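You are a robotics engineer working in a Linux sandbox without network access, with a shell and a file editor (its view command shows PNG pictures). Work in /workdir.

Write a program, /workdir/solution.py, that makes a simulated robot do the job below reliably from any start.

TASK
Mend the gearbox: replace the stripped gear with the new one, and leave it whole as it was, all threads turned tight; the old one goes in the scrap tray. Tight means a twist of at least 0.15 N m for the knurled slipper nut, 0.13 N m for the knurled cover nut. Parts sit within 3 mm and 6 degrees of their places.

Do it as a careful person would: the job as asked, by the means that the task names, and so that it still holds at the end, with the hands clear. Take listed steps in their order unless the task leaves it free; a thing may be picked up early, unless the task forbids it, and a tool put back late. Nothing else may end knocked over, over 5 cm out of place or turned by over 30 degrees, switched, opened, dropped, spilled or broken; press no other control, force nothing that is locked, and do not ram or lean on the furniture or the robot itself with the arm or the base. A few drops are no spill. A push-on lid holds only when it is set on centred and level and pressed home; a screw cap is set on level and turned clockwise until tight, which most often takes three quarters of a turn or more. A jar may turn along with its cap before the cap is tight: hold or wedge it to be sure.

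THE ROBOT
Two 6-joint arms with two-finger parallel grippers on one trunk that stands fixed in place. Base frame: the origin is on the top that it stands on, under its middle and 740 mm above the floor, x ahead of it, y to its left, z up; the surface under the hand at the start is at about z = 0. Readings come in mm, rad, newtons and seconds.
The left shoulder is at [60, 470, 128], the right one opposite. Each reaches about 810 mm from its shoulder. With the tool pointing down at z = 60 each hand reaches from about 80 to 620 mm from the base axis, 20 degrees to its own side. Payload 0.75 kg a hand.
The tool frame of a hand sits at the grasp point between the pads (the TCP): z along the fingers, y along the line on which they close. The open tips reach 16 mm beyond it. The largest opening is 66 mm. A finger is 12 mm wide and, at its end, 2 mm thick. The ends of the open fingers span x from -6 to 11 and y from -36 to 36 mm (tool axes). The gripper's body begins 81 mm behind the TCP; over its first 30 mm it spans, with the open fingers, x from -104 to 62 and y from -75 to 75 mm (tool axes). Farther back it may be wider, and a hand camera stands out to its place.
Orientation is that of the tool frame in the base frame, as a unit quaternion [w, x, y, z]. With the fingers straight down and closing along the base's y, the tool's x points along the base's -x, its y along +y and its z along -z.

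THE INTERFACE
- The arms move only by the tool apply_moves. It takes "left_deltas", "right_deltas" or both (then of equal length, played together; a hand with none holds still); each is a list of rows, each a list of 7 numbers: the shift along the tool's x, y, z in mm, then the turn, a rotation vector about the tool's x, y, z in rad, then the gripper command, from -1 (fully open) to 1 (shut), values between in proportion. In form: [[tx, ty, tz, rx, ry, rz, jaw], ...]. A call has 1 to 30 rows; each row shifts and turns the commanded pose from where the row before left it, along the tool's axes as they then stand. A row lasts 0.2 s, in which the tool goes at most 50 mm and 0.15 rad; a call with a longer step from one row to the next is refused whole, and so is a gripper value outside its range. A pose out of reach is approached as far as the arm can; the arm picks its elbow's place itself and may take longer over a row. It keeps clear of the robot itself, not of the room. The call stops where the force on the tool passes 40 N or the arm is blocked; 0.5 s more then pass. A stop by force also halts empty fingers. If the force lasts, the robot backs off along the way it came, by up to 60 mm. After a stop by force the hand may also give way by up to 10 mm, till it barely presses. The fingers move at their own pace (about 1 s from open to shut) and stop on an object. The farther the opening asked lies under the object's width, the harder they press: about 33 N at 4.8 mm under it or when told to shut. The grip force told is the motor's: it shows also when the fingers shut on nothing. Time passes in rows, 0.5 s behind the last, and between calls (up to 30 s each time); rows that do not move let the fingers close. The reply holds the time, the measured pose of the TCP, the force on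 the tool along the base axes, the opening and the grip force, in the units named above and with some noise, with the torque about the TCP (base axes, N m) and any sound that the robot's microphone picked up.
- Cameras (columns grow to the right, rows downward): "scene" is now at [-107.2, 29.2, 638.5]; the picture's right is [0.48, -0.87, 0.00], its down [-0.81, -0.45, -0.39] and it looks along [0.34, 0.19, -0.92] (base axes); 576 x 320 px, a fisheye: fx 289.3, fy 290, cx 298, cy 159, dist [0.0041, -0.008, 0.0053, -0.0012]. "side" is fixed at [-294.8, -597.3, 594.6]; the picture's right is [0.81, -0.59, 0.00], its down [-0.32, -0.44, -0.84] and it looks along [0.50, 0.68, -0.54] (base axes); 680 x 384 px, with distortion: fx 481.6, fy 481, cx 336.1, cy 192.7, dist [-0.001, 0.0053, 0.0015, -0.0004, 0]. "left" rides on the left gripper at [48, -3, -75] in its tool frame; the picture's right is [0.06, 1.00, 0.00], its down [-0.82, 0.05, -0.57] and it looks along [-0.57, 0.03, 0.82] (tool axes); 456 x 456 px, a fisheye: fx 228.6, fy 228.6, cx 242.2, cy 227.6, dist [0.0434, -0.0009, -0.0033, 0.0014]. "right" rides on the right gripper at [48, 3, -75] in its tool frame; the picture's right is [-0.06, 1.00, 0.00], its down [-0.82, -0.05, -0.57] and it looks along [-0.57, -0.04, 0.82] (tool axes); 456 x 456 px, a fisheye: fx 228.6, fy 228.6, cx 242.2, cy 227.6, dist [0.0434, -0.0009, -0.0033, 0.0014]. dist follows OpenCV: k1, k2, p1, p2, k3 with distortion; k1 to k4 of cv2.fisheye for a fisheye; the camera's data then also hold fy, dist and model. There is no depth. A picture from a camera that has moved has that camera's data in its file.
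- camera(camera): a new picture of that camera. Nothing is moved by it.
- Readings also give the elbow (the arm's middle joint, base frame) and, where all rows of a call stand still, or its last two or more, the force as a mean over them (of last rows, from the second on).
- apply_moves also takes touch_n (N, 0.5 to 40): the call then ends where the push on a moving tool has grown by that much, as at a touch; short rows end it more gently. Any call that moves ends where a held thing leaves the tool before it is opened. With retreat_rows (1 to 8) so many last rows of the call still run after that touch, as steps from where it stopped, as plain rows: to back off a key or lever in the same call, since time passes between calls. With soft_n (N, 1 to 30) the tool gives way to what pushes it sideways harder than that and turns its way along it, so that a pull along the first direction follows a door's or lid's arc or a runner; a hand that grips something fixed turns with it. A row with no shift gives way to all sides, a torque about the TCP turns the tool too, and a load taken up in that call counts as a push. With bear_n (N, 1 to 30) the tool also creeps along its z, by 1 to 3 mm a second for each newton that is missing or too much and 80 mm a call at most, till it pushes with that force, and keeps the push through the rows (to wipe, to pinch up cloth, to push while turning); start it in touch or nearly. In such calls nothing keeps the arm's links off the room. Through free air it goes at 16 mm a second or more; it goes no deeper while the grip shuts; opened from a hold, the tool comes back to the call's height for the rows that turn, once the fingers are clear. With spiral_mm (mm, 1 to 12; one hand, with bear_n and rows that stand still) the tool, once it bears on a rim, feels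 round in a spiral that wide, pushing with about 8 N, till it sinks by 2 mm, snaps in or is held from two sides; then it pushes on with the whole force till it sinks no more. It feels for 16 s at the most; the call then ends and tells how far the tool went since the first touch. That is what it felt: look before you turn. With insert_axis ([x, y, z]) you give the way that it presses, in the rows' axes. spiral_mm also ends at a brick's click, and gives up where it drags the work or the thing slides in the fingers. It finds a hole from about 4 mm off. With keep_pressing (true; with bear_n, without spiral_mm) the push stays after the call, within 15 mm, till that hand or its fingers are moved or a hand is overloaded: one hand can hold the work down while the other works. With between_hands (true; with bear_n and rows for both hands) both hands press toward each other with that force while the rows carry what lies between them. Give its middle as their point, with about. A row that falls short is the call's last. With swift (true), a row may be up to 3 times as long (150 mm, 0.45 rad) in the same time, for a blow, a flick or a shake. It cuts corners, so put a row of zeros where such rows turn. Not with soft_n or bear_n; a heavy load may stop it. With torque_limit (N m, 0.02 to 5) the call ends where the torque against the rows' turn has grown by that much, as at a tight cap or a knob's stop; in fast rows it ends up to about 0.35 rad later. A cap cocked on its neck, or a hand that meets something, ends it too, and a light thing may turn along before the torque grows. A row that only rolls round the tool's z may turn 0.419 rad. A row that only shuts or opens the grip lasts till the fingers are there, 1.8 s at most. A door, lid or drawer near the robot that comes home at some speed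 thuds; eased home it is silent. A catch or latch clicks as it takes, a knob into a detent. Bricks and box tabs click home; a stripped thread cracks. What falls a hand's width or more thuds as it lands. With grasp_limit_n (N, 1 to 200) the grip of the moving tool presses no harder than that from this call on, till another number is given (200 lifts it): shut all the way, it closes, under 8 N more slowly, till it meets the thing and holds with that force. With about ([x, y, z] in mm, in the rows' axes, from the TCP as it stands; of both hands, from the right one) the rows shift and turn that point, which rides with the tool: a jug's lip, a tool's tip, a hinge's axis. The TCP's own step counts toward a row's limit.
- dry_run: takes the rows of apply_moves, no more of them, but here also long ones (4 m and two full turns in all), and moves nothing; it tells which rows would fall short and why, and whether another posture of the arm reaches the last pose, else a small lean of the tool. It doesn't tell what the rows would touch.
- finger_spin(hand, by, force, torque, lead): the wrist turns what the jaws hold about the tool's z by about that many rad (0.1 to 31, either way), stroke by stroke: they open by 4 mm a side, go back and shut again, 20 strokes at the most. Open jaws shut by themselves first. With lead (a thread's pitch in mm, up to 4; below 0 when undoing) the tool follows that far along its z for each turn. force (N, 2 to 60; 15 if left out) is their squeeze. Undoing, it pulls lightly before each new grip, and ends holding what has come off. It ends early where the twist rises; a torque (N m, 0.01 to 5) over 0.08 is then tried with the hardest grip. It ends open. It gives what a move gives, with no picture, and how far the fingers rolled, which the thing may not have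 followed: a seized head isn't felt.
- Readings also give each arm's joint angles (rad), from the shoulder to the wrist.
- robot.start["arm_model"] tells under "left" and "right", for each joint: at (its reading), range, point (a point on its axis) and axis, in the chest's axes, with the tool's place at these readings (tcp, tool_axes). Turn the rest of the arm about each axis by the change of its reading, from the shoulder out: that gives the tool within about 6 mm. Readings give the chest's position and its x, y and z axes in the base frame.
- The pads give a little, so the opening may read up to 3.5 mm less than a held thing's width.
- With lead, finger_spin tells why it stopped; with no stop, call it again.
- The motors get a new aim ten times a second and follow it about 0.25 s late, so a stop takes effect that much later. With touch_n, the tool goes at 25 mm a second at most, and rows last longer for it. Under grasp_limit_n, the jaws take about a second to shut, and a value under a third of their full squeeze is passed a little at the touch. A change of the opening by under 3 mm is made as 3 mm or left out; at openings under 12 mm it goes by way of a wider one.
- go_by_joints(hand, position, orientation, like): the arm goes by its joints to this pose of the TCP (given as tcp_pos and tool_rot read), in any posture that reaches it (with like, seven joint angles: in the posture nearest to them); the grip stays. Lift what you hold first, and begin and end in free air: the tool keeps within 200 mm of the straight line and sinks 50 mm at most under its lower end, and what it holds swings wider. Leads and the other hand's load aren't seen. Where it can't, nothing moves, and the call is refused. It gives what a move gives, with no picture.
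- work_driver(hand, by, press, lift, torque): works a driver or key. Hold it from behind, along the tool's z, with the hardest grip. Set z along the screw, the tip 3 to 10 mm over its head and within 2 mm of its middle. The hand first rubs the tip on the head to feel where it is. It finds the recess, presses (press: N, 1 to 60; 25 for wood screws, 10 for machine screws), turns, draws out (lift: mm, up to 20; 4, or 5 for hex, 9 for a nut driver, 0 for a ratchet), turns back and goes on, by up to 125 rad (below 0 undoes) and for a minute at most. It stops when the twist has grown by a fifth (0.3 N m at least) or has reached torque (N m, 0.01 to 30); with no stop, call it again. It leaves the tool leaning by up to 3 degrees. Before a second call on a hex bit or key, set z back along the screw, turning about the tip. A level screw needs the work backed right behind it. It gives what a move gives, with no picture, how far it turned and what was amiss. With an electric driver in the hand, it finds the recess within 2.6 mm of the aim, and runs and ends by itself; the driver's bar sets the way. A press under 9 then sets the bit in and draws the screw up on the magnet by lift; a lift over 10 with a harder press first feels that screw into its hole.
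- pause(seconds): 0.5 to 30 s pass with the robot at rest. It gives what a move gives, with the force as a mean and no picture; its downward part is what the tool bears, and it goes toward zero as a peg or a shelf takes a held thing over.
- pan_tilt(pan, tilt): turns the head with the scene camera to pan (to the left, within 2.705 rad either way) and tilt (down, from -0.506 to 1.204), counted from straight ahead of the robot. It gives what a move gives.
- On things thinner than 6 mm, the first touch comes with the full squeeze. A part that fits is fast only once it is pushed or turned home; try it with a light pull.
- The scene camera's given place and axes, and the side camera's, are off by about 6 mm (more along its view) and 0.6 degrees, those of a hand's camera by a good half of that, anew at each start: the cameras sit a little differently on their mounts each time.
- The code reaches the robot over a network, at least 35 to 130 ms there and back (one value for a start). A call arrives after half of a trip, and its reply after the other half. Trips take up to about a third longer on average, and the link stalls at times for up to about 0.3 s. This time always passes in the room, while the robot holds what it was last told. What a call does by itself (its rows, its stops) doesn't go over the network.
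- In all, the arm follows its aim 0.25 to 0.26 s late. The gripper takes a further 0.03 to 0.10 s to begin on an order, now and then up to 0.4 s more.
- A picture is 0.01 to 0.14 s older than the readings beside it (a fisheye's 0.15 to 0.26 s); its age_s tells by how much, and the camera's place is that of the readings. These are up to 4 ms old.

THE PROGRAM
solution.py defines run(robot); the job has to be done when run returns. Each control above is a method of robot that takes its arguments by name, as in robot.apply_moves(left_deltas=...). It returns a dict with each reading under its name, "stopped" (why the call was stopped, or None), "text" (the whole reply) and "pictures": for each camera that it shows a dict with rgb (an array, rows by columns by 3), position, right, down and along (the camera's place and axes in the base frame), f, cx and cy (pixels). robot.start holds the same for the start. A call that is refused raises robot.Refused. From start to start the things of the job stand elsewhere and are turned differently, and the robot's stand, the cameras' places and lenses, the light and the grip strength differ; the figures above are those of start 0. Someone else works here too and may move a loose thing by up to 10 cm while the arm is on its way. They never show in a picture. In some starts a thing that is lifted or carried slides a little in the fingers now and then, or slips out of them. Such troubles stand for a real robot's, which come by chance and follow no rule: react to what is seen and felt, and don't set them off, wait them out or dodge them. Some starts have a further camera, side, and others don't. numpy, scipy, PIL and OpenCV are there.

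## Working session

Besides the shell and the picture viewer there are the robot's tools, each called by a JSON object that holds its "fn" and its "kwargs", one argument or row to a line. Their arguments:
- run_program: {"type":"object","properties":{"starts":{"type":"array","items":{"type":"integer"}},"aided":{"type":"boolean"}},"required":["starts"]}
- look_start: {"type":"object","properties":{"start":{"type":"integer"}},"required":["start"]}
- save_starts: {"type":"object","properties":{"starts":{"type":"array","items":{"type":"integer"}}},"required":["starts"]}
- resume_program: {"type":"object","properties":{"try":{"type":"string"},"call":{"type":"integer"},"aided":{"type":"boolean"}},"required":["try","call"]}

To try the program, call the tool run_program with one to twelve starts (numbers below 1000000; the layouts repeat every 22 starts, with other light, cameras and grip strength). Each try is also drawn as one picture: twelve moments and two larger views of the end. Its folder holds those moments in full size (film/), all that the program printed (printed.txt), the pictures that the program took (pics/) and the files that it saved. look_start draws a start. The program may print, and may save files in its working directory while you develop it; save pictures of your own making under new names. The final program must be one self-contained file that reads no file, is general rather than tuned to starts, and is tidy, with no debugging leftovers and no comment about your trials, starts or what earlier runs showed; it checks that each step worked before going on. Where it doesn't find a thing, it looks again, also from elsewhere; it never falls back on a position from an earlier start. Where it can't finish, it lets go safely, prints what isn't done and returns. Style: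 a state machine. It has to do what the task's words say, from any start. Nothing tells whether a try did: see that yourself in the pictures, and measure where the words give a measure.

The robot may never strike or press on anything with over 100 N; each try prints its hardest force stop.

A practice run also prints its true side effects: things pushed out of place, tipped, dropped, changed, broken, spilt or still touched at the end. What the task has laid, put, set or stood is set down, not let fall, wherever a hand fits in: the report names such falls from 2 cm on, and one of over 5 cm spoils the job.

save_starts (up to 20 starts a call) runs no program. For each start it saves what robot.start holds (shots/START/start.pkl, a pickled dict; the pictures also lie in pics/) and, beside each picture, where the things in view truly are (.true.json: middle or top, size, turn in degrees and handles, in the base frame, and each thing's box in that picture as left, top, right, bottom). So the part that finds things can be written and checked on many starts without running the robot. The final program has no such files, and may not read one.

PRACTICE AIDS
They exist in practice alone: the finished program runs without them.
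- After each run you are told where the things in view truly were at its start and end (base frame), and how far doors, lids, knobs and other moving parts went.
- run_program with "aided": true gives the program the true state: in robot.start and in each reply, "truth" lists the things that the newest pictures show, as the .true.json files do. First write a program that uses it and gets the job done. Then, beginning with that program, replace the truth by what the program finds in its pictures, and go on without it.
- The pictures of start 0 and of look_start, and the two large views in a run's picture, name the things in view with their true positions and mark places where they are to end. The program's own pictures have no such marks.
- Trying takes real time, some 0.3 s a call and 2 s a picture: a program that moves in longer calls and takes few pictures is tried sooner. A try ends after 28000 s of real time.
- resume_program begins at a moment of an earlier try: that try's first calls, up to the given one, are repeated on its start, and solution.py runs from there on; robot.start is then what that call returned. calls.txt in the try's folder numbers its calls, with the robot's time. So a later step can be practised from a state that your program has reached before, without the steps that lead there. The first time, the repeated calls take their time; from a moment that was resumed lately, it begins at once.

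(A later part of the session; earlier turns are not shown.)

```bash
cd /workdir/dev; cat src/30_vision.py src/40_models.py
```

```text
# ---------------------------------------------------------------- pictures

FINGER = np.array([[12.4, 18.6, -38], [4.85, 2, 0], [4.85, 0, 0], [-4.85, 0, 0], [-21.6, 4.6, -46]])


def finger_outline(gap, side):
    return (FINGER + (0, gap / 2, 0)) * (1, side, 1)


class Shot:
    """A picture, with the camera's pose and colour channels in which the things stand out."""

    def __init__(self, picture):
        self.rgb = picture['rgb']
        self.focal = np.array([picture['f'], picture.get('fy', picture['f'])])
        self.centre = np.array([picture['cx'], picture['cy']])
        self.dist = picture['dist']
        axes = np.array([picture['right'], picture['down'], picture['along']], float).T
        self.camera = Pose(picture['position'], nearest_rotation(axes))
        self.size = np.array(self.rgb.shape[1::-1])
        self.masked = np.zeros(self.rgb.shape[:2], np.uint8)
        self.channels = {}

    def channel(self, name):
        if name.startswith('not '):
            return -self.channel(name[4:])
        if name not in self.channels:
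            r, g, b = np.moveaxis(self.rgb.astype(np.float32), 2, 0)
            grey = (r + g + b) / 3
            self.channels[name] = {
                'R': lambda: np.log(r + 30), 'G': lambda: np.log(g + 30), 'B': lambda: np.log(b + 30),
                'light': lambda: np.log(grey + 12),
                'dark': lambda: -np.log(grey + 12),
                'black': lambda: -grey / 100,
                'blue': lambda: (b - r) / (grey + 25),
                'yellow': lambda: (r - b) / (grey + 25) * 1.3,
                'red': lambda: (r - g) / (grey + 25),
                'green': lambda: (g - (r + b) / 2) / (grey + 25) * 1.5}[name]()
        return self.channels[name]

    def slopes(self, name):
        if (name, 'slopes') not in self.channels:
            clear = self.masked == 0
            clear[[0, -1]] = clear[:, [0, -1]] = False
            self.channels[name, 'slopes'] = [gaussian_filter(self.channel(name), 1.6, order=order) * clear
                                             for order in ((0, 1), (1, 0))]
        return self.channels[name, 'slopes']

    def colour(self, points):
        """The median colour at those of the points that are in view."""
        pixels = self.project(points)
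        index = np.round(pixels[self.shows(pixels)]).astype(int)
        return np.median(self.rgb[index[:, 1], index[:, 0]], 0) + 1.0 if len(index) else np.ones(3)

    def lens(self, points):
        """Pixels of points given in the camera's axes."""
        radius = np.hypot(points[..., 0], points[..., 1]) + 1e-9
        angle = np.arctan2(radius, points[..., 2])
        bent = angle * np.polyval([*self.dist[::-1], 1], angle ** 2)
        return points[..., :2] * (bent / radius)[..., None] * self.focal + self.centre

    def project(self, points):
        return self.lens(self.camera.inv()(points))

    def mask_hand(self, mount, gap):
        """Mask what the fingers and the lens's rim hide."""
        width, height = self.size
        rows, columns = np.mgrid[:height, :width]
        masked = (np.hypot(columns - self.centre[0], rows - self.centre[1]) > 255) | (rows > 385)
        masked = masked.astype(np.uint8)
        for side, border in ((-1, 0), (1, width)):
            corners = finger_outline(gap, side)
            corners[4] += (corners[4] - corners[3]) * 0.15
            dense = np.vstack([np.linspace(a, b, 6) for a, b in zip(corners, corners[1:])])
            line = self.lens(mount.inv()(dense))
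            polygon = np.vstack([[border, line[0, 1] - 10], line, [line[-1, 0], height], [border, height]])
            cv2.fillPoly(masked, [np.round(polygon).astype(np.int32)], 1)
        self.masked = cv2.dilate(masked, cv2.getStructuringElement(cv2.MORPH_ELLIPSE, (7, 7)))

    def shows(self, pixels):
        inside = np.all((pixels > 5) & (pixels < self.size - 6), axis=-1)
        index = np.clip(np.round(pixels).astype(int), 0, self.size - 1)
        return inside & (self.masked[index[..., 1], index[..., 0]] == 0)

    def find_edges(self, channel, pixels, normals, reach):
        """The steepest fall of the channel along each normal: its pixel and a weight."""
        steps = np.arange(-reach - 2, reach + 2.01, 0.5)
        across = normals[:, ::-1] * (-1, 1)
        grid = (pixels[:, None, None] + normals[:, None, None] * steps[:, None, None]
                + across[:, None, None] * np.array([-1.2, 0, 1.2])[:, None])
        falls = []
        for name in ('R', 'G', 'B') if channel == 'any' else (channel,):
            values = map_coordinates(self.channel(name), [grid[..., 1], grid[..., 0]], order=1, mode='nearest')
            falls.append(-2 * gaussian_filter1d(values.mean(2), 1.6, axis=1, order=1, mode='nearest'))
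        fall = np.sqrt(np.mean(np.square(falls), 0)) if channel == 'any' else falls[0]
        peak = (fall >= np.roll(fall, 1, 1)) & (fall >= np.roll(fall, -1, 1)) & (np.abs(steps) <= reach)
        score = np.minimum(fall, 0.25) * peak * np.exp(-0.6 * (steps / reach) ** 2)
        best, row = np.clip(score.argmax(1), 1, len(steps) - 2), np.arange(len(pixels))
        before, top, after = fall[row, best - 1], fall[row, best], fall[row, best + 1]
        finer = np.clip(0.5 * (before - after) / np.minimum(before - 2 * top + after, -1e-9), -1, 1)
        found = pixels + normals * (steps[best] + finer / 2)[:, None]
        return found, np.clip((top - 0.012) / 0.04, 0, 1) * peak[row, best]


class Prism:
    """An upright convex piece of a thing. Its rim is looked for as a fall of one channel outward.

    rim: 'outline' (far top and near foot), 'top', 'far', 'near' or None. A hole hides nothing.
    """

    def __init__(self, outline, foot, top, channel=None, rim=None, solid=True):
        self.points, self.normals = outline
        self.foot, self.top, self.channel, self.rim, self.solid = foot, top, channel, rim, solid
        self.faces = np.vstack([np.c_[self.normals, np.zeros(len(self.normals))], UP, -UP])
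        self.depths = np.r_[(self.points * self.normals).sum(1), top, -foot]

    def edge(self, eye):
        """Rim points that are seen from the eye, their outward normals and their tangents."""
        near = ((eye[:2] - self.points) * self.normals).sum(1) > 0
        z = np.where(near & (self.rim != 'top'), self.foot, self.top)
        keep = {'far': ~near, 'near': near}.get(self.rim, np.ones(len(z), bool))
        return np.c_[self.points, z][keep], self.faces[:-2][keep], np.cross(UP, self.faces[:-2][keep])

    def distance(self, points):
        return (points @ self.faces.T - self.depths).max(-1)

    def hides(self, eye, points, margin):
        room = self.depths + margin - self.faces @ eye
        rate = (points - eye) @ self.faces.T
        with np.errstate(all='ignore'):
            at = room / rate
        enter = np.maximum(np.where(rate < 0, at, 0).max(1), 0)
        leave = np.where(rate > 0, at, 1).min(1)
        return enter < np.minimum(leave, 1 - (2 * margin + 0.5) / np.linalg.norm(points - eye, axis=1))


class Easel(Prism):
    """The leaflet: a sheet that leans back from the front edge of its base, which shows from behind."""

    def __init__(self, from_behind=False, width=420.0, depth=193.0, height=265.0, lean=30 * DEG):
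        super().__init__(rectangle(width, depth), 0, height, 'any' if from_behind else 'light', 'outline')
        side, back, slope = np.eye(3)[0], np.eye(3)[1], np.array([0, np.sin(lean), np.cos(lean)])
        front, up = -back * depth / 2, slope * height / slope[2]
        across, along = np.linspace(-0.47, 0.47, 20)[:, None] * width * side, np.linspace(0.05, 0.95, 12)[:, None]
        runs = [(front + across, -slope, side), (front + up + across, slope, side)]
        runs += [(front + along * up + out * width / 2, out, slope) for out in (side, -side)]
        if from_behind:
            runs += [(across - front, back, side)]
            runs += [(front + along * depth * back + out * width / 2, out, back) for out in (side, -side)]
        self.border = [np.vstack([np.broadcast_to(run[i], run[0].shape) for run in runs]) for i in range(3)]
        face = np.cross(side, slope)
        self.faces, self.depths = np.vstack([self.faces, face]), np.r_[self.depths, face @ front]

    def edge(self, eye):
        return self.border


def circle(radius, x=0.0, y=0.0, count=36):
    angles = (np.arange(count) + 0.5) * 2 * np.pi / count
    normals = np.c_[np.cos(angles), np.sin(angles)]
    return normals * radius + (x, y), normals


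def rectangle(length, width, corner=0.0, x=0.0):
    points, normals = [], []
    for side in (1, -1):
        for along in np.linspace(-0.47, 0.47, 16):
            points.append((x + along * (length - 2 * corner), side * width / 2))
            normals.append((0.0, side))
        for along in np.linspace(-0.45, 0.45, 10):
            points.append((x + side * length / 2, along * (width - 2 * corner)))
            normals.append((side, 0.0))
    return np.array(points), np.array(normals)


def egg(x0, r0, x1, r1):
    """The hull of two circles on the x axis."""
    split = np.arccos((r0 - r1) / (x1 - x0))
    large, small = np.linspace(split, 2 * np.pi - split, 26), np.linspace(-split, split, 10)
    angles = np.r_[large, small, [split] * 9, [-split] * 9]
    share = np.r_[[0] * 26, [1] * 10, np.linspace(0.1, 0.9, 9), np.linspace(0.1, 0.9, 9)]
    normals = np.c_[np.cos(angles), np.sin(angles)]
    return normals * (r0 + (r1 - r0) * share)[:, None] + np.c_[x0 + (x1 - x0) * share, 0 * share], normals


def hidden(shot, points, things):
    """Which of the points lie behind one of the things, each a model and its pose."""
    behind = np.zeros(len(points), bool)
    for model, place in things:
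        back = place.inv()
        for prism in model:
            if prism.solid:
                behind |= prism.hides(back(shot.camera.p), back(points), 1.2)
    return behind


class Edges:
    """Rim points of a model as a shot should show them, and where it does show them."""

    def __init__(self, shot, model, pose, others=()):
        self.shot = shot
        to_camera = shot.camera.inv() * pose
        eye = to_camera.inv().p
        found, channels = [np.zeros((3, 0, 3))], []
        for prism in model:
            if prism.rim is None:
                continue
            edge = np.array(prism.edge(eye))
            seen = shot.shows(shot.lens(to_camera(edge[0])))
            for other in model:
                if other is not prism and other.solid and seen.any():
                    seen &= ~other.hides(eye, edge[0], 0.6)
            found.append(edge[:, seen & ~hidden(shot, pose(edge[0]), others)])
            channels += [prism.channel] * found[-1].shape[1]
        (self.points, outward, tangents), self.channels = np.concatenate(found, 1), np.array(channels)
        self.pixels = shot.lens(to_camera(self.points))
        along = shot.lens(to_camera(self.points + 0.2 * tangents)) - self.pixels
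        out = shot.lens(to_camera(self.points + 0.2 * outward)) - self.pixels
        self.normals = along[:, ::-1] * (1, -1) / np.linalg.norm(along, axis=1)[:, None]
        self.normals *= np.sign((self.normals * out).sum(1))[:, None]
        self.found, self.weights = self.pixels.copy(), np.zeros(len(self.points))

    def match(self, reach):
        for channel in set(self.channels):
            own = self.channels == channel
            self.found[own], self.weights[own] = self.shot.find_edges(
                channel, self.pixels[own], self.normals[own], reach)
        return self

    def misses(self, to_camera):
        return ((self.shot.lens(to_camera(self.points)) - self.found) * self.normals).sum(1)

    def scores(self, pixels):
        """How well the picture's edges back each of many sets of pixels for the points."""
        index = np.clip(np.round(pixels).astype(int), 0, self.shot.size - 1)
        total = np.zeros(len(pixels))
        for channel in set(self.channels):
            own = self.channels == channel
            x, y = index[:, own, 0], index[:, own, 1]
            dx, dy = self.shot.slopes('light' if channel == 'any' else channel)
            fall = -dx[y, x] * self.normals[own, 0] - dy[y, x] * self.normals[own, 1]
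            total += np.clip(np.abs(fall) if channel == 'any' else fall, 0, 0.06).sum(1)
        return total


class Fit:
    """The pose of a model that best matches a shot, near a guess.

    spread: how far each of the six freedoms may be off the guess (mm, rad; in the base axes).
    """

    def __init__(self, shot, model, guess, spread, others=(), reaches=(6, 4, 2.5, 2)):
        spread, state, back = np.asarray(spread, float), np.zeros(6), shot.camera.inv()
        self.pose, self.good, self.count = guess, 0, 0
        for reach in reaches:
            edges = self.edges = Edges(shot, model, self.pose, others).match(reach)
            if len(edges.points) < 6:
                return
            for _ in range(4):
                def misses(x):
                    return edges.misses(back * guess.nudged(x * spread))
                miss = misses(state)
                slope = np.stack([(misses(state + unit) - miss) / 1e-3 for unit in np.eye(6) * 1e-3], 1)
                weight = edges.weights / (1 + (miss / (0.25 * reach)) ** 2) / (0.5 * reach) ** 2
                information = slope.T @ (slope * weight[:, None]) + np.eye(6)
                state = state - np.linalg.solve(information, slope.T @ (weight * miss) + state)
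            self.pose = guess.nudged(state * spread)
        self.good = int(((np.abs(edges.misses(back * self.pose)) < 0.9) & (edges.weights > 0.3)).sum())
        self.count = len(edges.points)

    @property
    def share(self):
        return self.good / max(self.count, 1)


def search(shot, model, guesses, shift, step, others=(), count=1):
    """The best few poses on a level grid about each of the guesses."""
    shifts = np.arange(-(shift // step), shift // step + 1) * step
    shifts = np.array([(x, y, 0) for x in shifts for y in shifts])
    scores = np.zeros((len(guesses), len(shifts)))
    for guess, row in zip(guesses, scores):
        edges = Edges(shot, model, guess, others)
        row += edges.scores(shot.project(guess(edges.points) + shifts[:, None]))
    places, best = np.array([guess.p for guess in guesses])[:, None] + shifts, []
    for _ in range(count):
        i, j = np.unravel_index(scores.argmax(), scores.shape)
        best.append(guesses[i].shifted(shifts[j]))
        scores[np.linalg.norm(places - places[i, j], axis=-1) < 4 * step] = -1
    return best


def turns(pose, span, step):
    """The pose turned about its upright by up to span degrees either way."""
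    return [pose.turned(angle * DEG, pose.p) for angle in np.arange(-(span // step), span // step + 1) * step]


def fit_fingers(shots, mount):
    """The camera's pose from the fingertips, by the fingers' outlines in shots with their gaps."""
    spread = np.array([4, 4, 5] + [0.35 * DEG] * 3)

    def samples(gap):
        points, tangents = [], []
        for side in (1, -1):
            corners = finger_outline(gap, side)
            for i, shares in ((0, np.linspace(0.2, 0.9, 10)), (2, np.linspace(0.25, 0.8, 5)),
                              (3, np.linspace(0.06, 1, 14))):
                run = corners[i + 1] - corners[i]
                points.append(corners[i] + run * shares[:, None])
                tangents.append(np.tile(run * side, (len(shares), 1)))
        return np.vstack(points), np.vstack(tangents)

    def outline(shot, gap, camera):
        points, tangents = samples(gap)
        pixels = shot.lens(camera.inv()(points))
        along = shot.lens(camera.inv()(points + 0.01 * tangents)) - pixels
        return points, pixels, along[:, ::-1] * (-1, 1) / np.linalg.norm(along, axis=1)[:, None]

    grid = np.mgrid[-8:8.1:1, -8:8.1:1, -14:14.1:2].reshape(3, -1).T @ mount.R.T
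    total = 0
    for shot, gap in shots[:3]:
        points, _, normals = outline(shot, gap, mount)
        pixels = shot.lens(mount.inv()(points - grid[:, None]))
        dark = shot.channel('black')
        inner, outer = (map_coordinates(dark, (pixels + s * normals)[..., ::-1].transpose(2, 0, 1), order=1)
                        for s in (-2, 2))
        total = total + np.clip(inner - outer, 0, 0.5).sum(1)
    state = np.r_[grid[total.argmax()], 0, 0, 0] / spread
    for reach in (4, 2, 2):
        matches = []
        for shot, gap in shots:
            points, pixels, normals = outline(shot, gap, mount.nudged(state * spread))
            matches.append((shot, points, normals, *shot.find_edges('black', pixels, normals, reach)))

        def misses(x):
            back = mount.nudged(x * spread).inv()
            return np.concatenate([((shot.lens(back(points)) - found) * normals).sum(1) * weights
                                   for shot, points, normals, found, weights in matches] + [0.3 * x])
        state = least_squares(misses, state, loss='cauchy', f_scale=0.25 * reach).x
    return mount.nudged(state * spread)


# ---------------------------------------------------------------- the things

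STUD_X = 56.0       # the cover's stud, from the shaft along the gearbox
BOARD_TOP, TRAY_FLOOR = 6.0, 4.0

CASE = [
    Prism(rectangle(175, 101, x=-3), 4, 10, 'dark', 'outline', solid=False),
    Prism(egg(0, 35.8, 55.5, 18.1), 62.8, 66, 'blue', 'outline'),
    Prism(circle(7, -52, count=16), 56, 76.7, 'light', 'top'),
    Prism(circle(3.9, -52, count=12), 56, 76.7, 'dark', 'top', solid=False),
    Prism(circle(33, -45), 8, 56),
    Prism(egg(-3, 24, 42, 22), 8, 60)]
SHAFT = Prism(circle(4, count=12), 66, 131)
FITTINGS = [SHAFT, Prism(circle(4, STUD_X, count=12), 66, 109), Prism(circle(9, 35, count=12), 66, 84)]
COVER_BODY = Prism(egg(0, 33.4, STUD_X, 15.6), 0, 33, 'light', 'top')
BOARD = [Prism(rectangle(181, 121), 2, 6, 'yellow', 'outline', solid=False)]
TRAY = [Prism(rectangle(148.6, 109.4, 14), 23, 24.5, 'red', 'far'),
        Prism(rectangle(147, 106.8, 14), 3.8, 5, 'red', 'near', solid=False)]


def placed(model, x, z):
    """The model's pieces moved along x and up."""
    return [Prism((p.points + (x, 0), p.normals), p.foot + z, p.top + z, p.channel, p.rim, p.solid)
            for p in model]


def bore(radius, top, channel='any', x=0.0):
    return Prism(circle(radius, x, count=18), 0, top, channel, 'top', solid=False)


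THINGS = {
    'gearbox': (CASE + placed([COVER_BODY, Prism(circle(14.6), 33, 72, 'light', 'top')], 0, 66)
                + placed([Prism(circle(9.5, count=24), 0, 13, 'blue', 'outline')], STUD_X, 99)),
    'board': BOARD, 'tray': TRAY}
LEAFLET = [Easel()]

Thread = namedtuple('Thread', 'pitch turns tight')      # turns: from tight till it lies loose on the tip

# A gate is where a part that is lowered may land on something instead of slipping over it: the height of its
# foot there, how far it must sink to be through, and the offsets (x, y, twist) at which to try.
Gate = namedtuple('Gate', 'z sink offsets loose')
SHIFTS = [(0, 0, 0)] * 2 + [(r * np.cos(a), r * np.sin(a), 0) for r, count in ((1.4, 6), (2.5, 8))
                            for a in np.arange(count) * 2 * np.pi / count]
SHAFT_TIP = Gate(131, 4, SHIFTS, True)
PINION = Gate(84, 4, [(0, 0, a * DEG) for a in (0, 2.2, -2.2, 1.1, -1.1, 3.3)], False)
UNDER_KNOB = Gate(101, 4, SHIFTS, True)
STUD_HOLE = Gate(82, 4, [(x / 2, 0, y / STUD_X) for x, y, _ in SHIFTS], True)


class Part:
    """A part that comes off the gearbox: what it is, and what we know of where it is.

    Heights count from its foot. The fingers are `width` apart on it and cover `pinch`, from and to a height.
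    `face` is the height of the rims that locate it best, `seat` that of its foot in the gearbox.
    """

    def __init__(self, name, model, width, pinch, face, seat, tint=None, x=0.0, gates=(SHAFT_TIP,), thread=None):
        self.name, self.model, self.width, self.pinch, self.face = name, model, width, pinch, face
        self.seat, self.tint, self.x, self.gates, self.thread = seat, tint, x, gates, thread
        self.radius = np.linalg.norm(model[0].points, axis=1).max()
        self.round = self.radius < 30
        self.where = 'mounted'      # or 'held', 'loose' or 'lost'
        self.rise = 0.0             # over its seat, while mounted
        self.pose = None            # while loose; while lost, where it was last
        self.grip = self.held = None    # how the hand has it, and its pose from the fingertips
        self.onward = None          # the grip that takes it on, if it has to be laid down on its way
        self.tight = thread is not None
        self.askew = False          # it sits wrongly, so it has to be laid down and taken afresh

    @property
    def opening(self):
        return min(WIDEST, self.width + (10 if self.thread else 14))

    @property
    def free_rise(self):
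        return self.thread.pitch * self.thread.turns if self.thread else 0.0

    @property
    def clear(self):
        """The height of its foot at which it passes over the gearbox."""
        return 148.0 if self.x else 142.0

    def grasp(self, at, yaw, lean):
        """The fingertips' pose on the part standing at a pose. A nut is taken on the wrist's own axis."""
        low, high = self.pinch
        middle = at.p + UP * ((low + high) / 2 + 5 * abs(np.sin(lean)))
        return Pose(middle, grip_axes(yaw, lean)) * Pose((TIP.p[0] if self.thread else 1.0, 0, (high - low) / 2))

    def carried(self, to, yaw):
        """The fingertips' pose that brings the held part to a pose; a round one keeps to the hand's yaw."""
        if not self.round:
            yaw = to.yaw - (Pose(R=grip_axes(0, self.grip.lean)) * self.held).yaw
        axes = grip_axes(yaw, self.grip.lean)
        return Pose(to.p - axes @ self.held.p, axes)

    def looks_right(self, shot, pose):
        """Whether the picture has the part's colour at the pose."""
        if self.tint is None:
            return True
        ring = circle(0.8 * self.radius, count=16)[0]
        seen, tint = shot.colour(pose(np.c_[ring, np.full(16, self.model[0].top)])), np.array(self.tint)
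        return length(seen / seen.sum() - tint / tint.sum()) < 0.17

    def levelled(self, pose):
        return Pose.upright(*(pose(UP * self.face) - UP * self.face), pose.yaw)


def make_parts():
    """The parts in the order in which they come off, and last the new gear."""
    def gear(name, tint):
        model = [Prism(circle(27, count=40), 0, 10, 'any', 'top'), Prism(circle(15.5), 10, 12), bore(4.25, 12)]
        return Part(name, model, 55, (3, 9), 11, 74, tint, gates=(SHAFT_TIP, PINION))

    return [
        Part('cover nut', [Prism(circle(9.3, count=28), 4, 13, 'blue', 'outline'), bore(2.8, 13)],
             19, (4, 13), 13, 99, (25, 70, 150), STUD_X, [Gate(108.5, 1.3, SHIFTS, True)], Thread(1.0, 6.5, 0.13)),
        Part('cover', [COVER_BODY, Prism(circle(16.5), 33, 72), bore(3.5, 33, 'dark', STUD_X)],
             32.3, (52, 70), 33, 66, None, 0, (UNDER_KNOB, STUD_HOLE)),
        Part('slipper nut', [Prism(circle(11, count=28), 3.2, 10.7, 'red', 'outline'), bore(4, 11)],
             21.8, (3, 11), 11, 121, (220, 35, 25), 0, [Gate(131, 1.3, SHIFTS, True)], Thread(1.25, 6.3, 0.15)),
        Part('collar', [Prism(circle(10.2, count=28), 4, 6.5, 'yellow', 'outline'), bore(4.05, 7)],
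             19, (1.5, 7), 7, 114, (220, 160, 45)),
        Part('spring', [Prism(circle(6.9, count=24), 3.5, 12, 'green', 'outline'), bore(4.8, 11.5, 'not green')],
             13.8, (4, 12), 11.5, 101, (40, 120, 50)),
        Part('pressure plate', [Prism(circle(19), 0, 3.5, 'any', 'top'),
                                Prism(circle(9.7, count=24), 3.5, 11, 'any', 'far'), bore(4.25, 11)],
             18.6, (6, 11), 7, 90, (180, 175, 175)),
        Part('friction disc', [Prism(circle(20.6), 1, 3.8, 'red', 'outline'), bore(4.15, 4)],
             39.5, (-0.5, 4), 4, 86, (210, 85, 50)),
        gear('stripped gear', (200, 165, 105)), gear('new gear', (240, 235, 225))]
```

```bash
cd /workdir/dev; cat src/50_survey.py src/60_plan.py
```

```text
# ---------------------------------------------------------------- finding the things

def find_things(shot, models):
    """Rough poses of the tray, the board, the gearbox and the leaflet from a scene picture."""
    def find(name, guesses, shift, share, model=None):
        model, fits = model or models[name], []
        for rough in search(shot, model, guesses, shift, 7, count=4):
            start = search(shot, model, turns(rough, 6, 1.5), 9, 3)[0]
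            fits.append(Fit(shot, model, start, [6, 6, 3, 0.01, 0.01, 0.06], reaches=(4, 2.5, 2)))
        fit = max(fits, key=lambda fit: fit.good)
        if fit.share < share or fit.good < 25:
            raise Trouble(f'the {name} is not in view')
        return Pose.upright(*fit.pose.p[:2], 0, fit.pose.yaw)

    table = [pose for x in (150, 380) for y in (-300, -100, 100, 300) for pose in turns(Pose((x, y, 0)), 90, 9)]
    tray, board = find('tray', table, 119, 0.6), find('board', table, 119, 0.6)
    row = tray.p - board.p
    row = Pose.upright(*(board.p + row / 2)[:2], 0, np.arctan2(row[1], row[0]))
    behind = row * Pose((0, 245, 0))
    easel = [Easel(from_behind=behind.inv()(shot.camera.p)[1] > 0)]
    return {'tray': tray, 'board': board, 'gearbox': find('gearbox', turns(row, 180, 6), 126, 0.45),
            'leaflet': find('leaflet', turns(behind, 27, 3), 140, 0.4, easel)}


# ---------------------------------------------------------------- calibration

class Survey:
    """Finds the arms' joint offsets and the fixed things' places from many hand pictures."""

    def __init__(self, arms, places, models):
        self.arms, self.places, self.models = arms, places, models
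        self.first = dict(places)
        self.views = []

    def add(self, arm, shot):
        rough = sum(view[0] is arm for view in self.views) < 2
        self.views.append((arm, arm.q.copy(), shot, {}))
        for name, model in self.models.items():
            guess = self.places[name]
            others = [(self.models[n], self.places[n]) for n in self.models if n != name]
            if len(Edges(shot, model, guess, others).points) < 30:
                continue
            start = search(shot, model, turns(guess, 9 if rough else 5, 1.5), 45 if rough else 18, 3, others)[0]
            fit = Fit(shot, model, start, [6, 6, 12] + [4 * DEG] * 3, others, (8, 5, 3, 2))
            if fit.share > 0.55 and fit.good > 22:
                self.views[-1][3][name] = fit.edges
        self.solve()
        return bool(self.views[-1][3])

    def refine(self):
        for arm, q, shot, seen in self.views:
            shot.camera = arm.pose_at(q) * arm.mount
            for name in seen:
                others = [(self.models[n], self.places[n]) for n in self.models if n != name]
                seen[name] = Edges(shot, self.models[name], self.places[name], others).match(3)
        return self.solve()

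    def solve(self):
        names = list(self.places)

        def unpack(x):
            offsets = {arm: x[6 * i:6 * i + 6] / 100 for i, arm in enumerate(self.arms)}
            rest = x[6 * len(self.arms):].reshape(-1, 3)
            return offsets, {name: self.first[name].nudged(np.array([dx, dy, 0, 0, 0, turn / 100]))
                             for name, (dx, dy, turn) in zip(names, rest)}

        def misses(x):
            offsets, places = unpack(x)
            parts = [x / prior]
            for arm, q, _, seen in self.views:
                back = (arm.chain(q + offsets[arm])[0] * TIP * arm.mount).inv()
                parts += [edges.misses(back * places[name]) * edges.weights / 3 for name, edges in seen.items()]
            return np.concatenate(parts)

        prior = np.array([3, 3, 3, 10, 10, 10] * len(self.arms) + [30, 30, 15] * len(names), float)
        x = np.concatenate([arm.offset * 100 for arm in self.arms]
                           + [self.first[n].step_to(self.places[n])[[0, 1, 5]] * (1, 1, 100) for n in names])
        result = least_squares(misses, x, loss='soft_l1', f_scale=0.4, max_nfev=12)
        offsets, places = unpack(result.x)
        self.places.update(places)
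        for arm in self.arms:
            arm.offset = offsets[arm]
        return 3 * np.median(np.abs(result.fun[len(x):])) if len(result.fun) > len(x) else np.inf


# ---------------------------------------------------------------- planning

# The yaw of a grip counts from the gearbox's. From there the hand can turn a nut clockwise by the span.
Grip = namedtuple('Grip', 'arm yaw lean span', defaults=[0.0])
LEANS = np.array([0, 3, -3, 6, -6, 9, -9, 12, -12, 15, -15, 19, -19, 24, -24, 29, -29, 35, -35]) * DEG
YAWS = np.array(sorted(range(-165, 181, 15), key=abs)) * DEG
MOST_ROLL = 2.75
TRAVEL_HEIGHT = 155.0
LINK_RADIUS = 16.0
MAST = [Prism(circle(55, 16, count=12), 0, 60), Prism(circle(32, 0, count=12), 0, 330)]
SLABS = {'gearbox': [Prism(rectangle(175, 101, x=-3), 0, 10)], 'board': [Prism(rectangle(181, 121), 0, 14)],
         'tray': [Prism(rectangle(150, 110), 0, 28)]}
HAND_BODY = np.vstack([np.mgrid[-107:60:10j, -75:75:9j, -97:-127:2j].reshape(3, -1).T,
                       np.mgrid[25:65:3j, -22:22:3j, -76:-76:1j].reshape(3, -1).T])


def hand_points(gap):
    """Points on the outside of the hand, from the fingertips."""
    fingers = [(x, side * (gap / 2 + 2 + 0.44 * up), -up) for up in (0, 6, 12, 20, 28, 36, 50, 65, 80)
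               for x in (4.85 + 0.2 * up, 0, -4.85 - 0.36 * up) for side in (1, -1)]
    return np.vstack([fingers, HAND_BODY])


def outline_points(part):
    return np.vstack([np.c_[prism.points, np.full(len(prism.points), z)]
                      for prism in part.model[:2] for z in (prism.foot, prism.top)])


def distances(points, things):
    """How far each point is from the nearest of the things, each a model and its pose."""
    return np.min([prism.distance(place.inv()(points)) for model, place in things for prism in model], 0)


def clearance(points, things):
    return distances(points, things).min()


class Bench:
    """Where the things stand, and which grips, ways and free spots that leaves."""

    def __init__(self, arms, parts):
        self.arms, self.parts, self.places = arms, parts, {}
        self.shunned = []       # spots where something was in the way

    def mount(self, part, z=None):
        """The part's pose on its shaft or stud, with its foot at a height or where it now is."""
        return self.places['gearbox'] * Pose((part.x, 0, part.seat + part.rise if z is None else z))

    def in_tray(self, pose):
        return np.all(np.abs(self.places['tray'].inv()(pose.p)) < (50, 30, 12))

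    def mounted(self, but=None):
        return [(part.model, self.mount(part)) for part in self.parts if part.where == 'mounted' and part is not but]

    def gearbox_model(self):
        """The gearbox with the large parts that are now on it."""
        cover = self.parts[1]
        return THINGS['gearbox'] if cover.where == 'mounted' else CASE + FITTINGS

    def tall(self):
        return [(LEAFLET, self.places['leaflet']), (MAST, Pose())]

    def things(self, but=None, on=None):
        """All that stands on the table, but one part and the thing that it lies on."""
        things = [(model, self.places[name]) for name, model in SLABS.items() if name != on]
        things += [(part.model, part.pose) for part in self.parts if part.where == 'loose' and part is not but]
        things += [([Prism(circle(25, count=8), 0, 20)], spot) for spot in self.shunned]
        return things + [(CASE[1:] + FITTINGS, self.places['gearbox'])] + self.mounted(but) + self.tall()

    def support(self, point):
        """The name and the height of what a part lies on at a point."""
        for name, z in (('tray', TRAY_FLOOR), ('board', BOARD_TOP), ('gearbox', 10.0)):
            if clearance(np.array([[*point[:2], 1]]), [(SLABS[name], self.places[name])]) < 0:
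                return name, z
        return 'table', 0.0

    def links_clear(self, arm, path, room):
        """Whether the arm's links keep off the leaflet along a path of joint readings."""
        return clearance(np.vstack([arm.links(q) for q in path]), self.tall()[:1]) > room

    def suits(self, arm, pose, gap, things, room, spare=6.0):
        """Whether the hand gets to the pose with room to spare."""
        if arm.spare(pose) < spare or abs(arm.roll(pose)) > MOST_ROLL:
            return False
        points = pose(hand_points(gap))
        if clearance(points, things) < room or clearance(points, self.tall()) < 15:
            return False
        q = arm.solve(pose)
        return q is not None and self.links_clear(arm, [q], LINK_RADIUS + 10)

    def route(self, arm, target, height, part=None):
        """Joint readings that lead to the target: up to the height at least, across and down."""
        points = hand_points(arm.gap)
        if part is not None:
            points = np.vstack([points, part.held(outline_points(part))])
        away = self.places['leaflet'].R[:, 1] * -60
        for z, detour in product((height, 200, 250, 295), (False, True)):
            z = max(z, height)
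            ends = [arm.at_height(max(z, arm.pose.p[2] - 60)), arm.at_height(max(z, target.p[2]), target)]
            if detour:
                between = (ends[0].p + ends[1].p) / 2 + away
                ends.insert(1, Pose(between, grip_axes(arm.bearing(between) + arm.roll(target))))
            poses = arm.line(ends + [target], 30)
            if min(clearance(pose(points), self.tall()) for pose in poses) > 8:
                with suppress(Trouble):
                    path = arm.track(poses)
                    if self.links_clear(arm, path, LINK_RADIUS + 2):
                        return path
        raise Trouble(f'the {arm.side} hand has no free way to {np.round(target.p)}')

    def beside(self, part):
        """What the fingers have to keep off when they are on the part in the gearbox."""
        if part.x:
            return [([self.parts[1].model[1]], self.mount(self.parts[1], self.parts[1].seat))]
        return [(FITTINGS[1:], self.places['gearbox'])]

    def viewpoint(self, arm, point, z, yaw=0.0, lean=0.0):
        """A pose of the hand at a height, as nearly over the point as is safe."""
        axes, shifts = grip_axes(arm.bearing(point) + yaw, lean), np.mgrid[-240:241:12, -240:241:12].reshape(2, -1).T
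        for shift in sorted(shifts, key=length):
            pose = Pose([*(point[:2] + shift), z], axes)
            if self.suits(arm, pose, WIDEST, self.things(), 30, 20):
                return pose
        raise Trouble(f'the {arm.side} hand cannot look at {np.round(point)}')

    def stroke(self, part, arm, lean):
        """The grip at the counterclockwise end of the longest span through which the hand can turn a nut."""
        best, run = Grip(arm, 0, lean), 0
        for yaw in arm.bearing(self.mount(part).p) + np.arange(0.05 - MOST_ROLL, MOST_ROLL, 0.1):
            pose = part.grasp(self.mount(part, part.seat), yaw, lean)
            fits = (arm.spare(pose.shifted(UP * (part.clear - part.seat))) > 0
                    and self.suits(arm, pose, part.opening, self.beside(part), 1.5))
            run = run + 1 if fits else 0
            if 0.1 * (run - 1) > best.span:
                best = Grip(arm, yaw - self.places['gearbox'].yaw, lean, 0.1 * (run - 1))
        return best

    def strokes(self, part, working):
        """Grips that turn the nut, the best first: a long span and little lean."""
        def cost(grip):
            return 0.13 * abs(grip.lean) / DEG + 0.4 * (grip.arm is not working) + max(0, 3.5 - grip.span)
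        found = []
        for lean in LEANS:
            found += [grip for grip in (self.stroke(part, arm, lean) for arm in self.arms) if grip.span > 0.65]
            found.sort(key=cost)
            while found and cost(found[0]) <= 0.13 * abs(lean) / DEG:
                yield found.pop(0)
        yield from found

    def mount_grips(self, part, working):
        """Grips that lift the part off the gearbox or set it on, the best first."""
        box, options = self.places['gearbox'], []
        for arm, lean, yaw in product(self.arms, LEANS, YAWS):
            poses = [part.grasp(self.mount(part, z), box.yaw + yaw, lean) for z in (part.seat, part.clear)]
            spare = min(arm.spare(pose) for pose in poses)
            if spare > 6 and (part.round or abs(np.cos(yaw)) < 0.72):
                cost = abs(lean) / DEG + 2.5 * (arm is not working) + 0.2 * max(0, 16 - spare)
                cost += 1.5 * (1 - np.cos(yaw)) if part.round else 10 * np.cos(yaw) ** 2
                cost += 3 * max(0, abs(arm.roll(poses[0])) - 2)
                options.append((cost, Grip(arm, yaw, lean), poses))
        for _, grip, poses in sorted(options, key=lambda option: option[0]):
            if all(self.suits(grip.arm, pose, part.opening, self.beside(part), 3) for pose in poses):
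                yield grip

    def table_yaw(self, part, at, grip, room=6.0, spare=6.0):
        """The hand's yaw at which the grip takes the part where it stands, or None."""
        arm, things = grip.arm, self.things(part, self.support(at.p)[0])
        for yaw in arm.bearing(at.p) + YAWS[:-1] if part.round else [at.yaw + grip.yaw]:
            pose = part.grasp(at, yaw, grip.lean)
            if (arm.spare(pose.shifted(UP * (part.clear - at.p[2]))) > spare
                    and self.suits(arm, pose, part.opening, things, room, spare)):
                return yaw
        return None

    def grips(self, part, at, working):
        """Grips on the part where it stands at a pose, or in the gearbox without one; the best first."""
        if at is None:
            return (self.strokes if part.thread else self.mount_grips)(part, working)
        arms = sorted(self.arms, key=lambda arm: arm is not working)
        options = (Grip(arm, yaw, lean) for lean, arm, yaw in product(LEANS, arms, YAWS[:1] if part.round else YAWS))
        return (grip for grip in options if self.table_yaw(part, at, grip) is not None)

    def free_spot(self, part, grips):
        """The nearest pose on the table where the part is clear of all else and in reach of the grips, or None."""
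        box, things, outline = self.places['gearbox'], self.things(part), outline_points(part)
        spots = np.mgrid[110:521:14, -364:365:14, 0:1].reshape(3, -1).T
        leaflet = self.places['leaflet'].inv()(spots)
        spots = spots[(leaflet[:, 1] < -100) | (np.abs(leaflet[:, 0]) > 230) & (leaflet[:, 1] < 40)]
        spots = spots[distances(spots + UP, things) > 20 + min(part.radius, 33)]
        for spot in sorted(spots, key=lambda spot: length(spot - box.p) + 0.3 * length(spot - grips[0].arm.shoulder)):
            for yaw in [0] if part.round else box.yaw + np.array([0, 1, -1, 2, -2, 3, -3, 4]) * 45 * DEG:
                at = Pose.upright(*spot, yaw)
                if (clearance(at(outline), things) > 20
                        and all(self.table_yaw(part, at, grip, 10, 15) is not None for grip in grips)):
                    return at
        return None

    def in_the_tray(self):
        return self.places['tray'].shifted(UP * TRAY_FLOOR)

    def plan(self, part, goal, working):
        """The grip that takes the part toward its goal and, if it has to stop on the table, the one that goes on."""
        source = part.pose if part.where == 'loose' else None
        target = self.in_the_tray() if goal == 'tray' else None
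        if goal == 'table':
            pairs = ((grip, grip) for grip in self.grips(part, source, working))
        else:
            first, second = (source, target) if source is None else (target, source)
            for grip in self.grips(part, first, working):
                if self.table_yaw(part, second, grip) is not None:
                    return grip, None
            pairs = product(*(islice(self.grips(part, at, working), 8) for at in (source, target)))
        for pair in pairs:
            if self.free_spot(part, pair):
                return pair
        raise Trouble('no hand can take it there')
```

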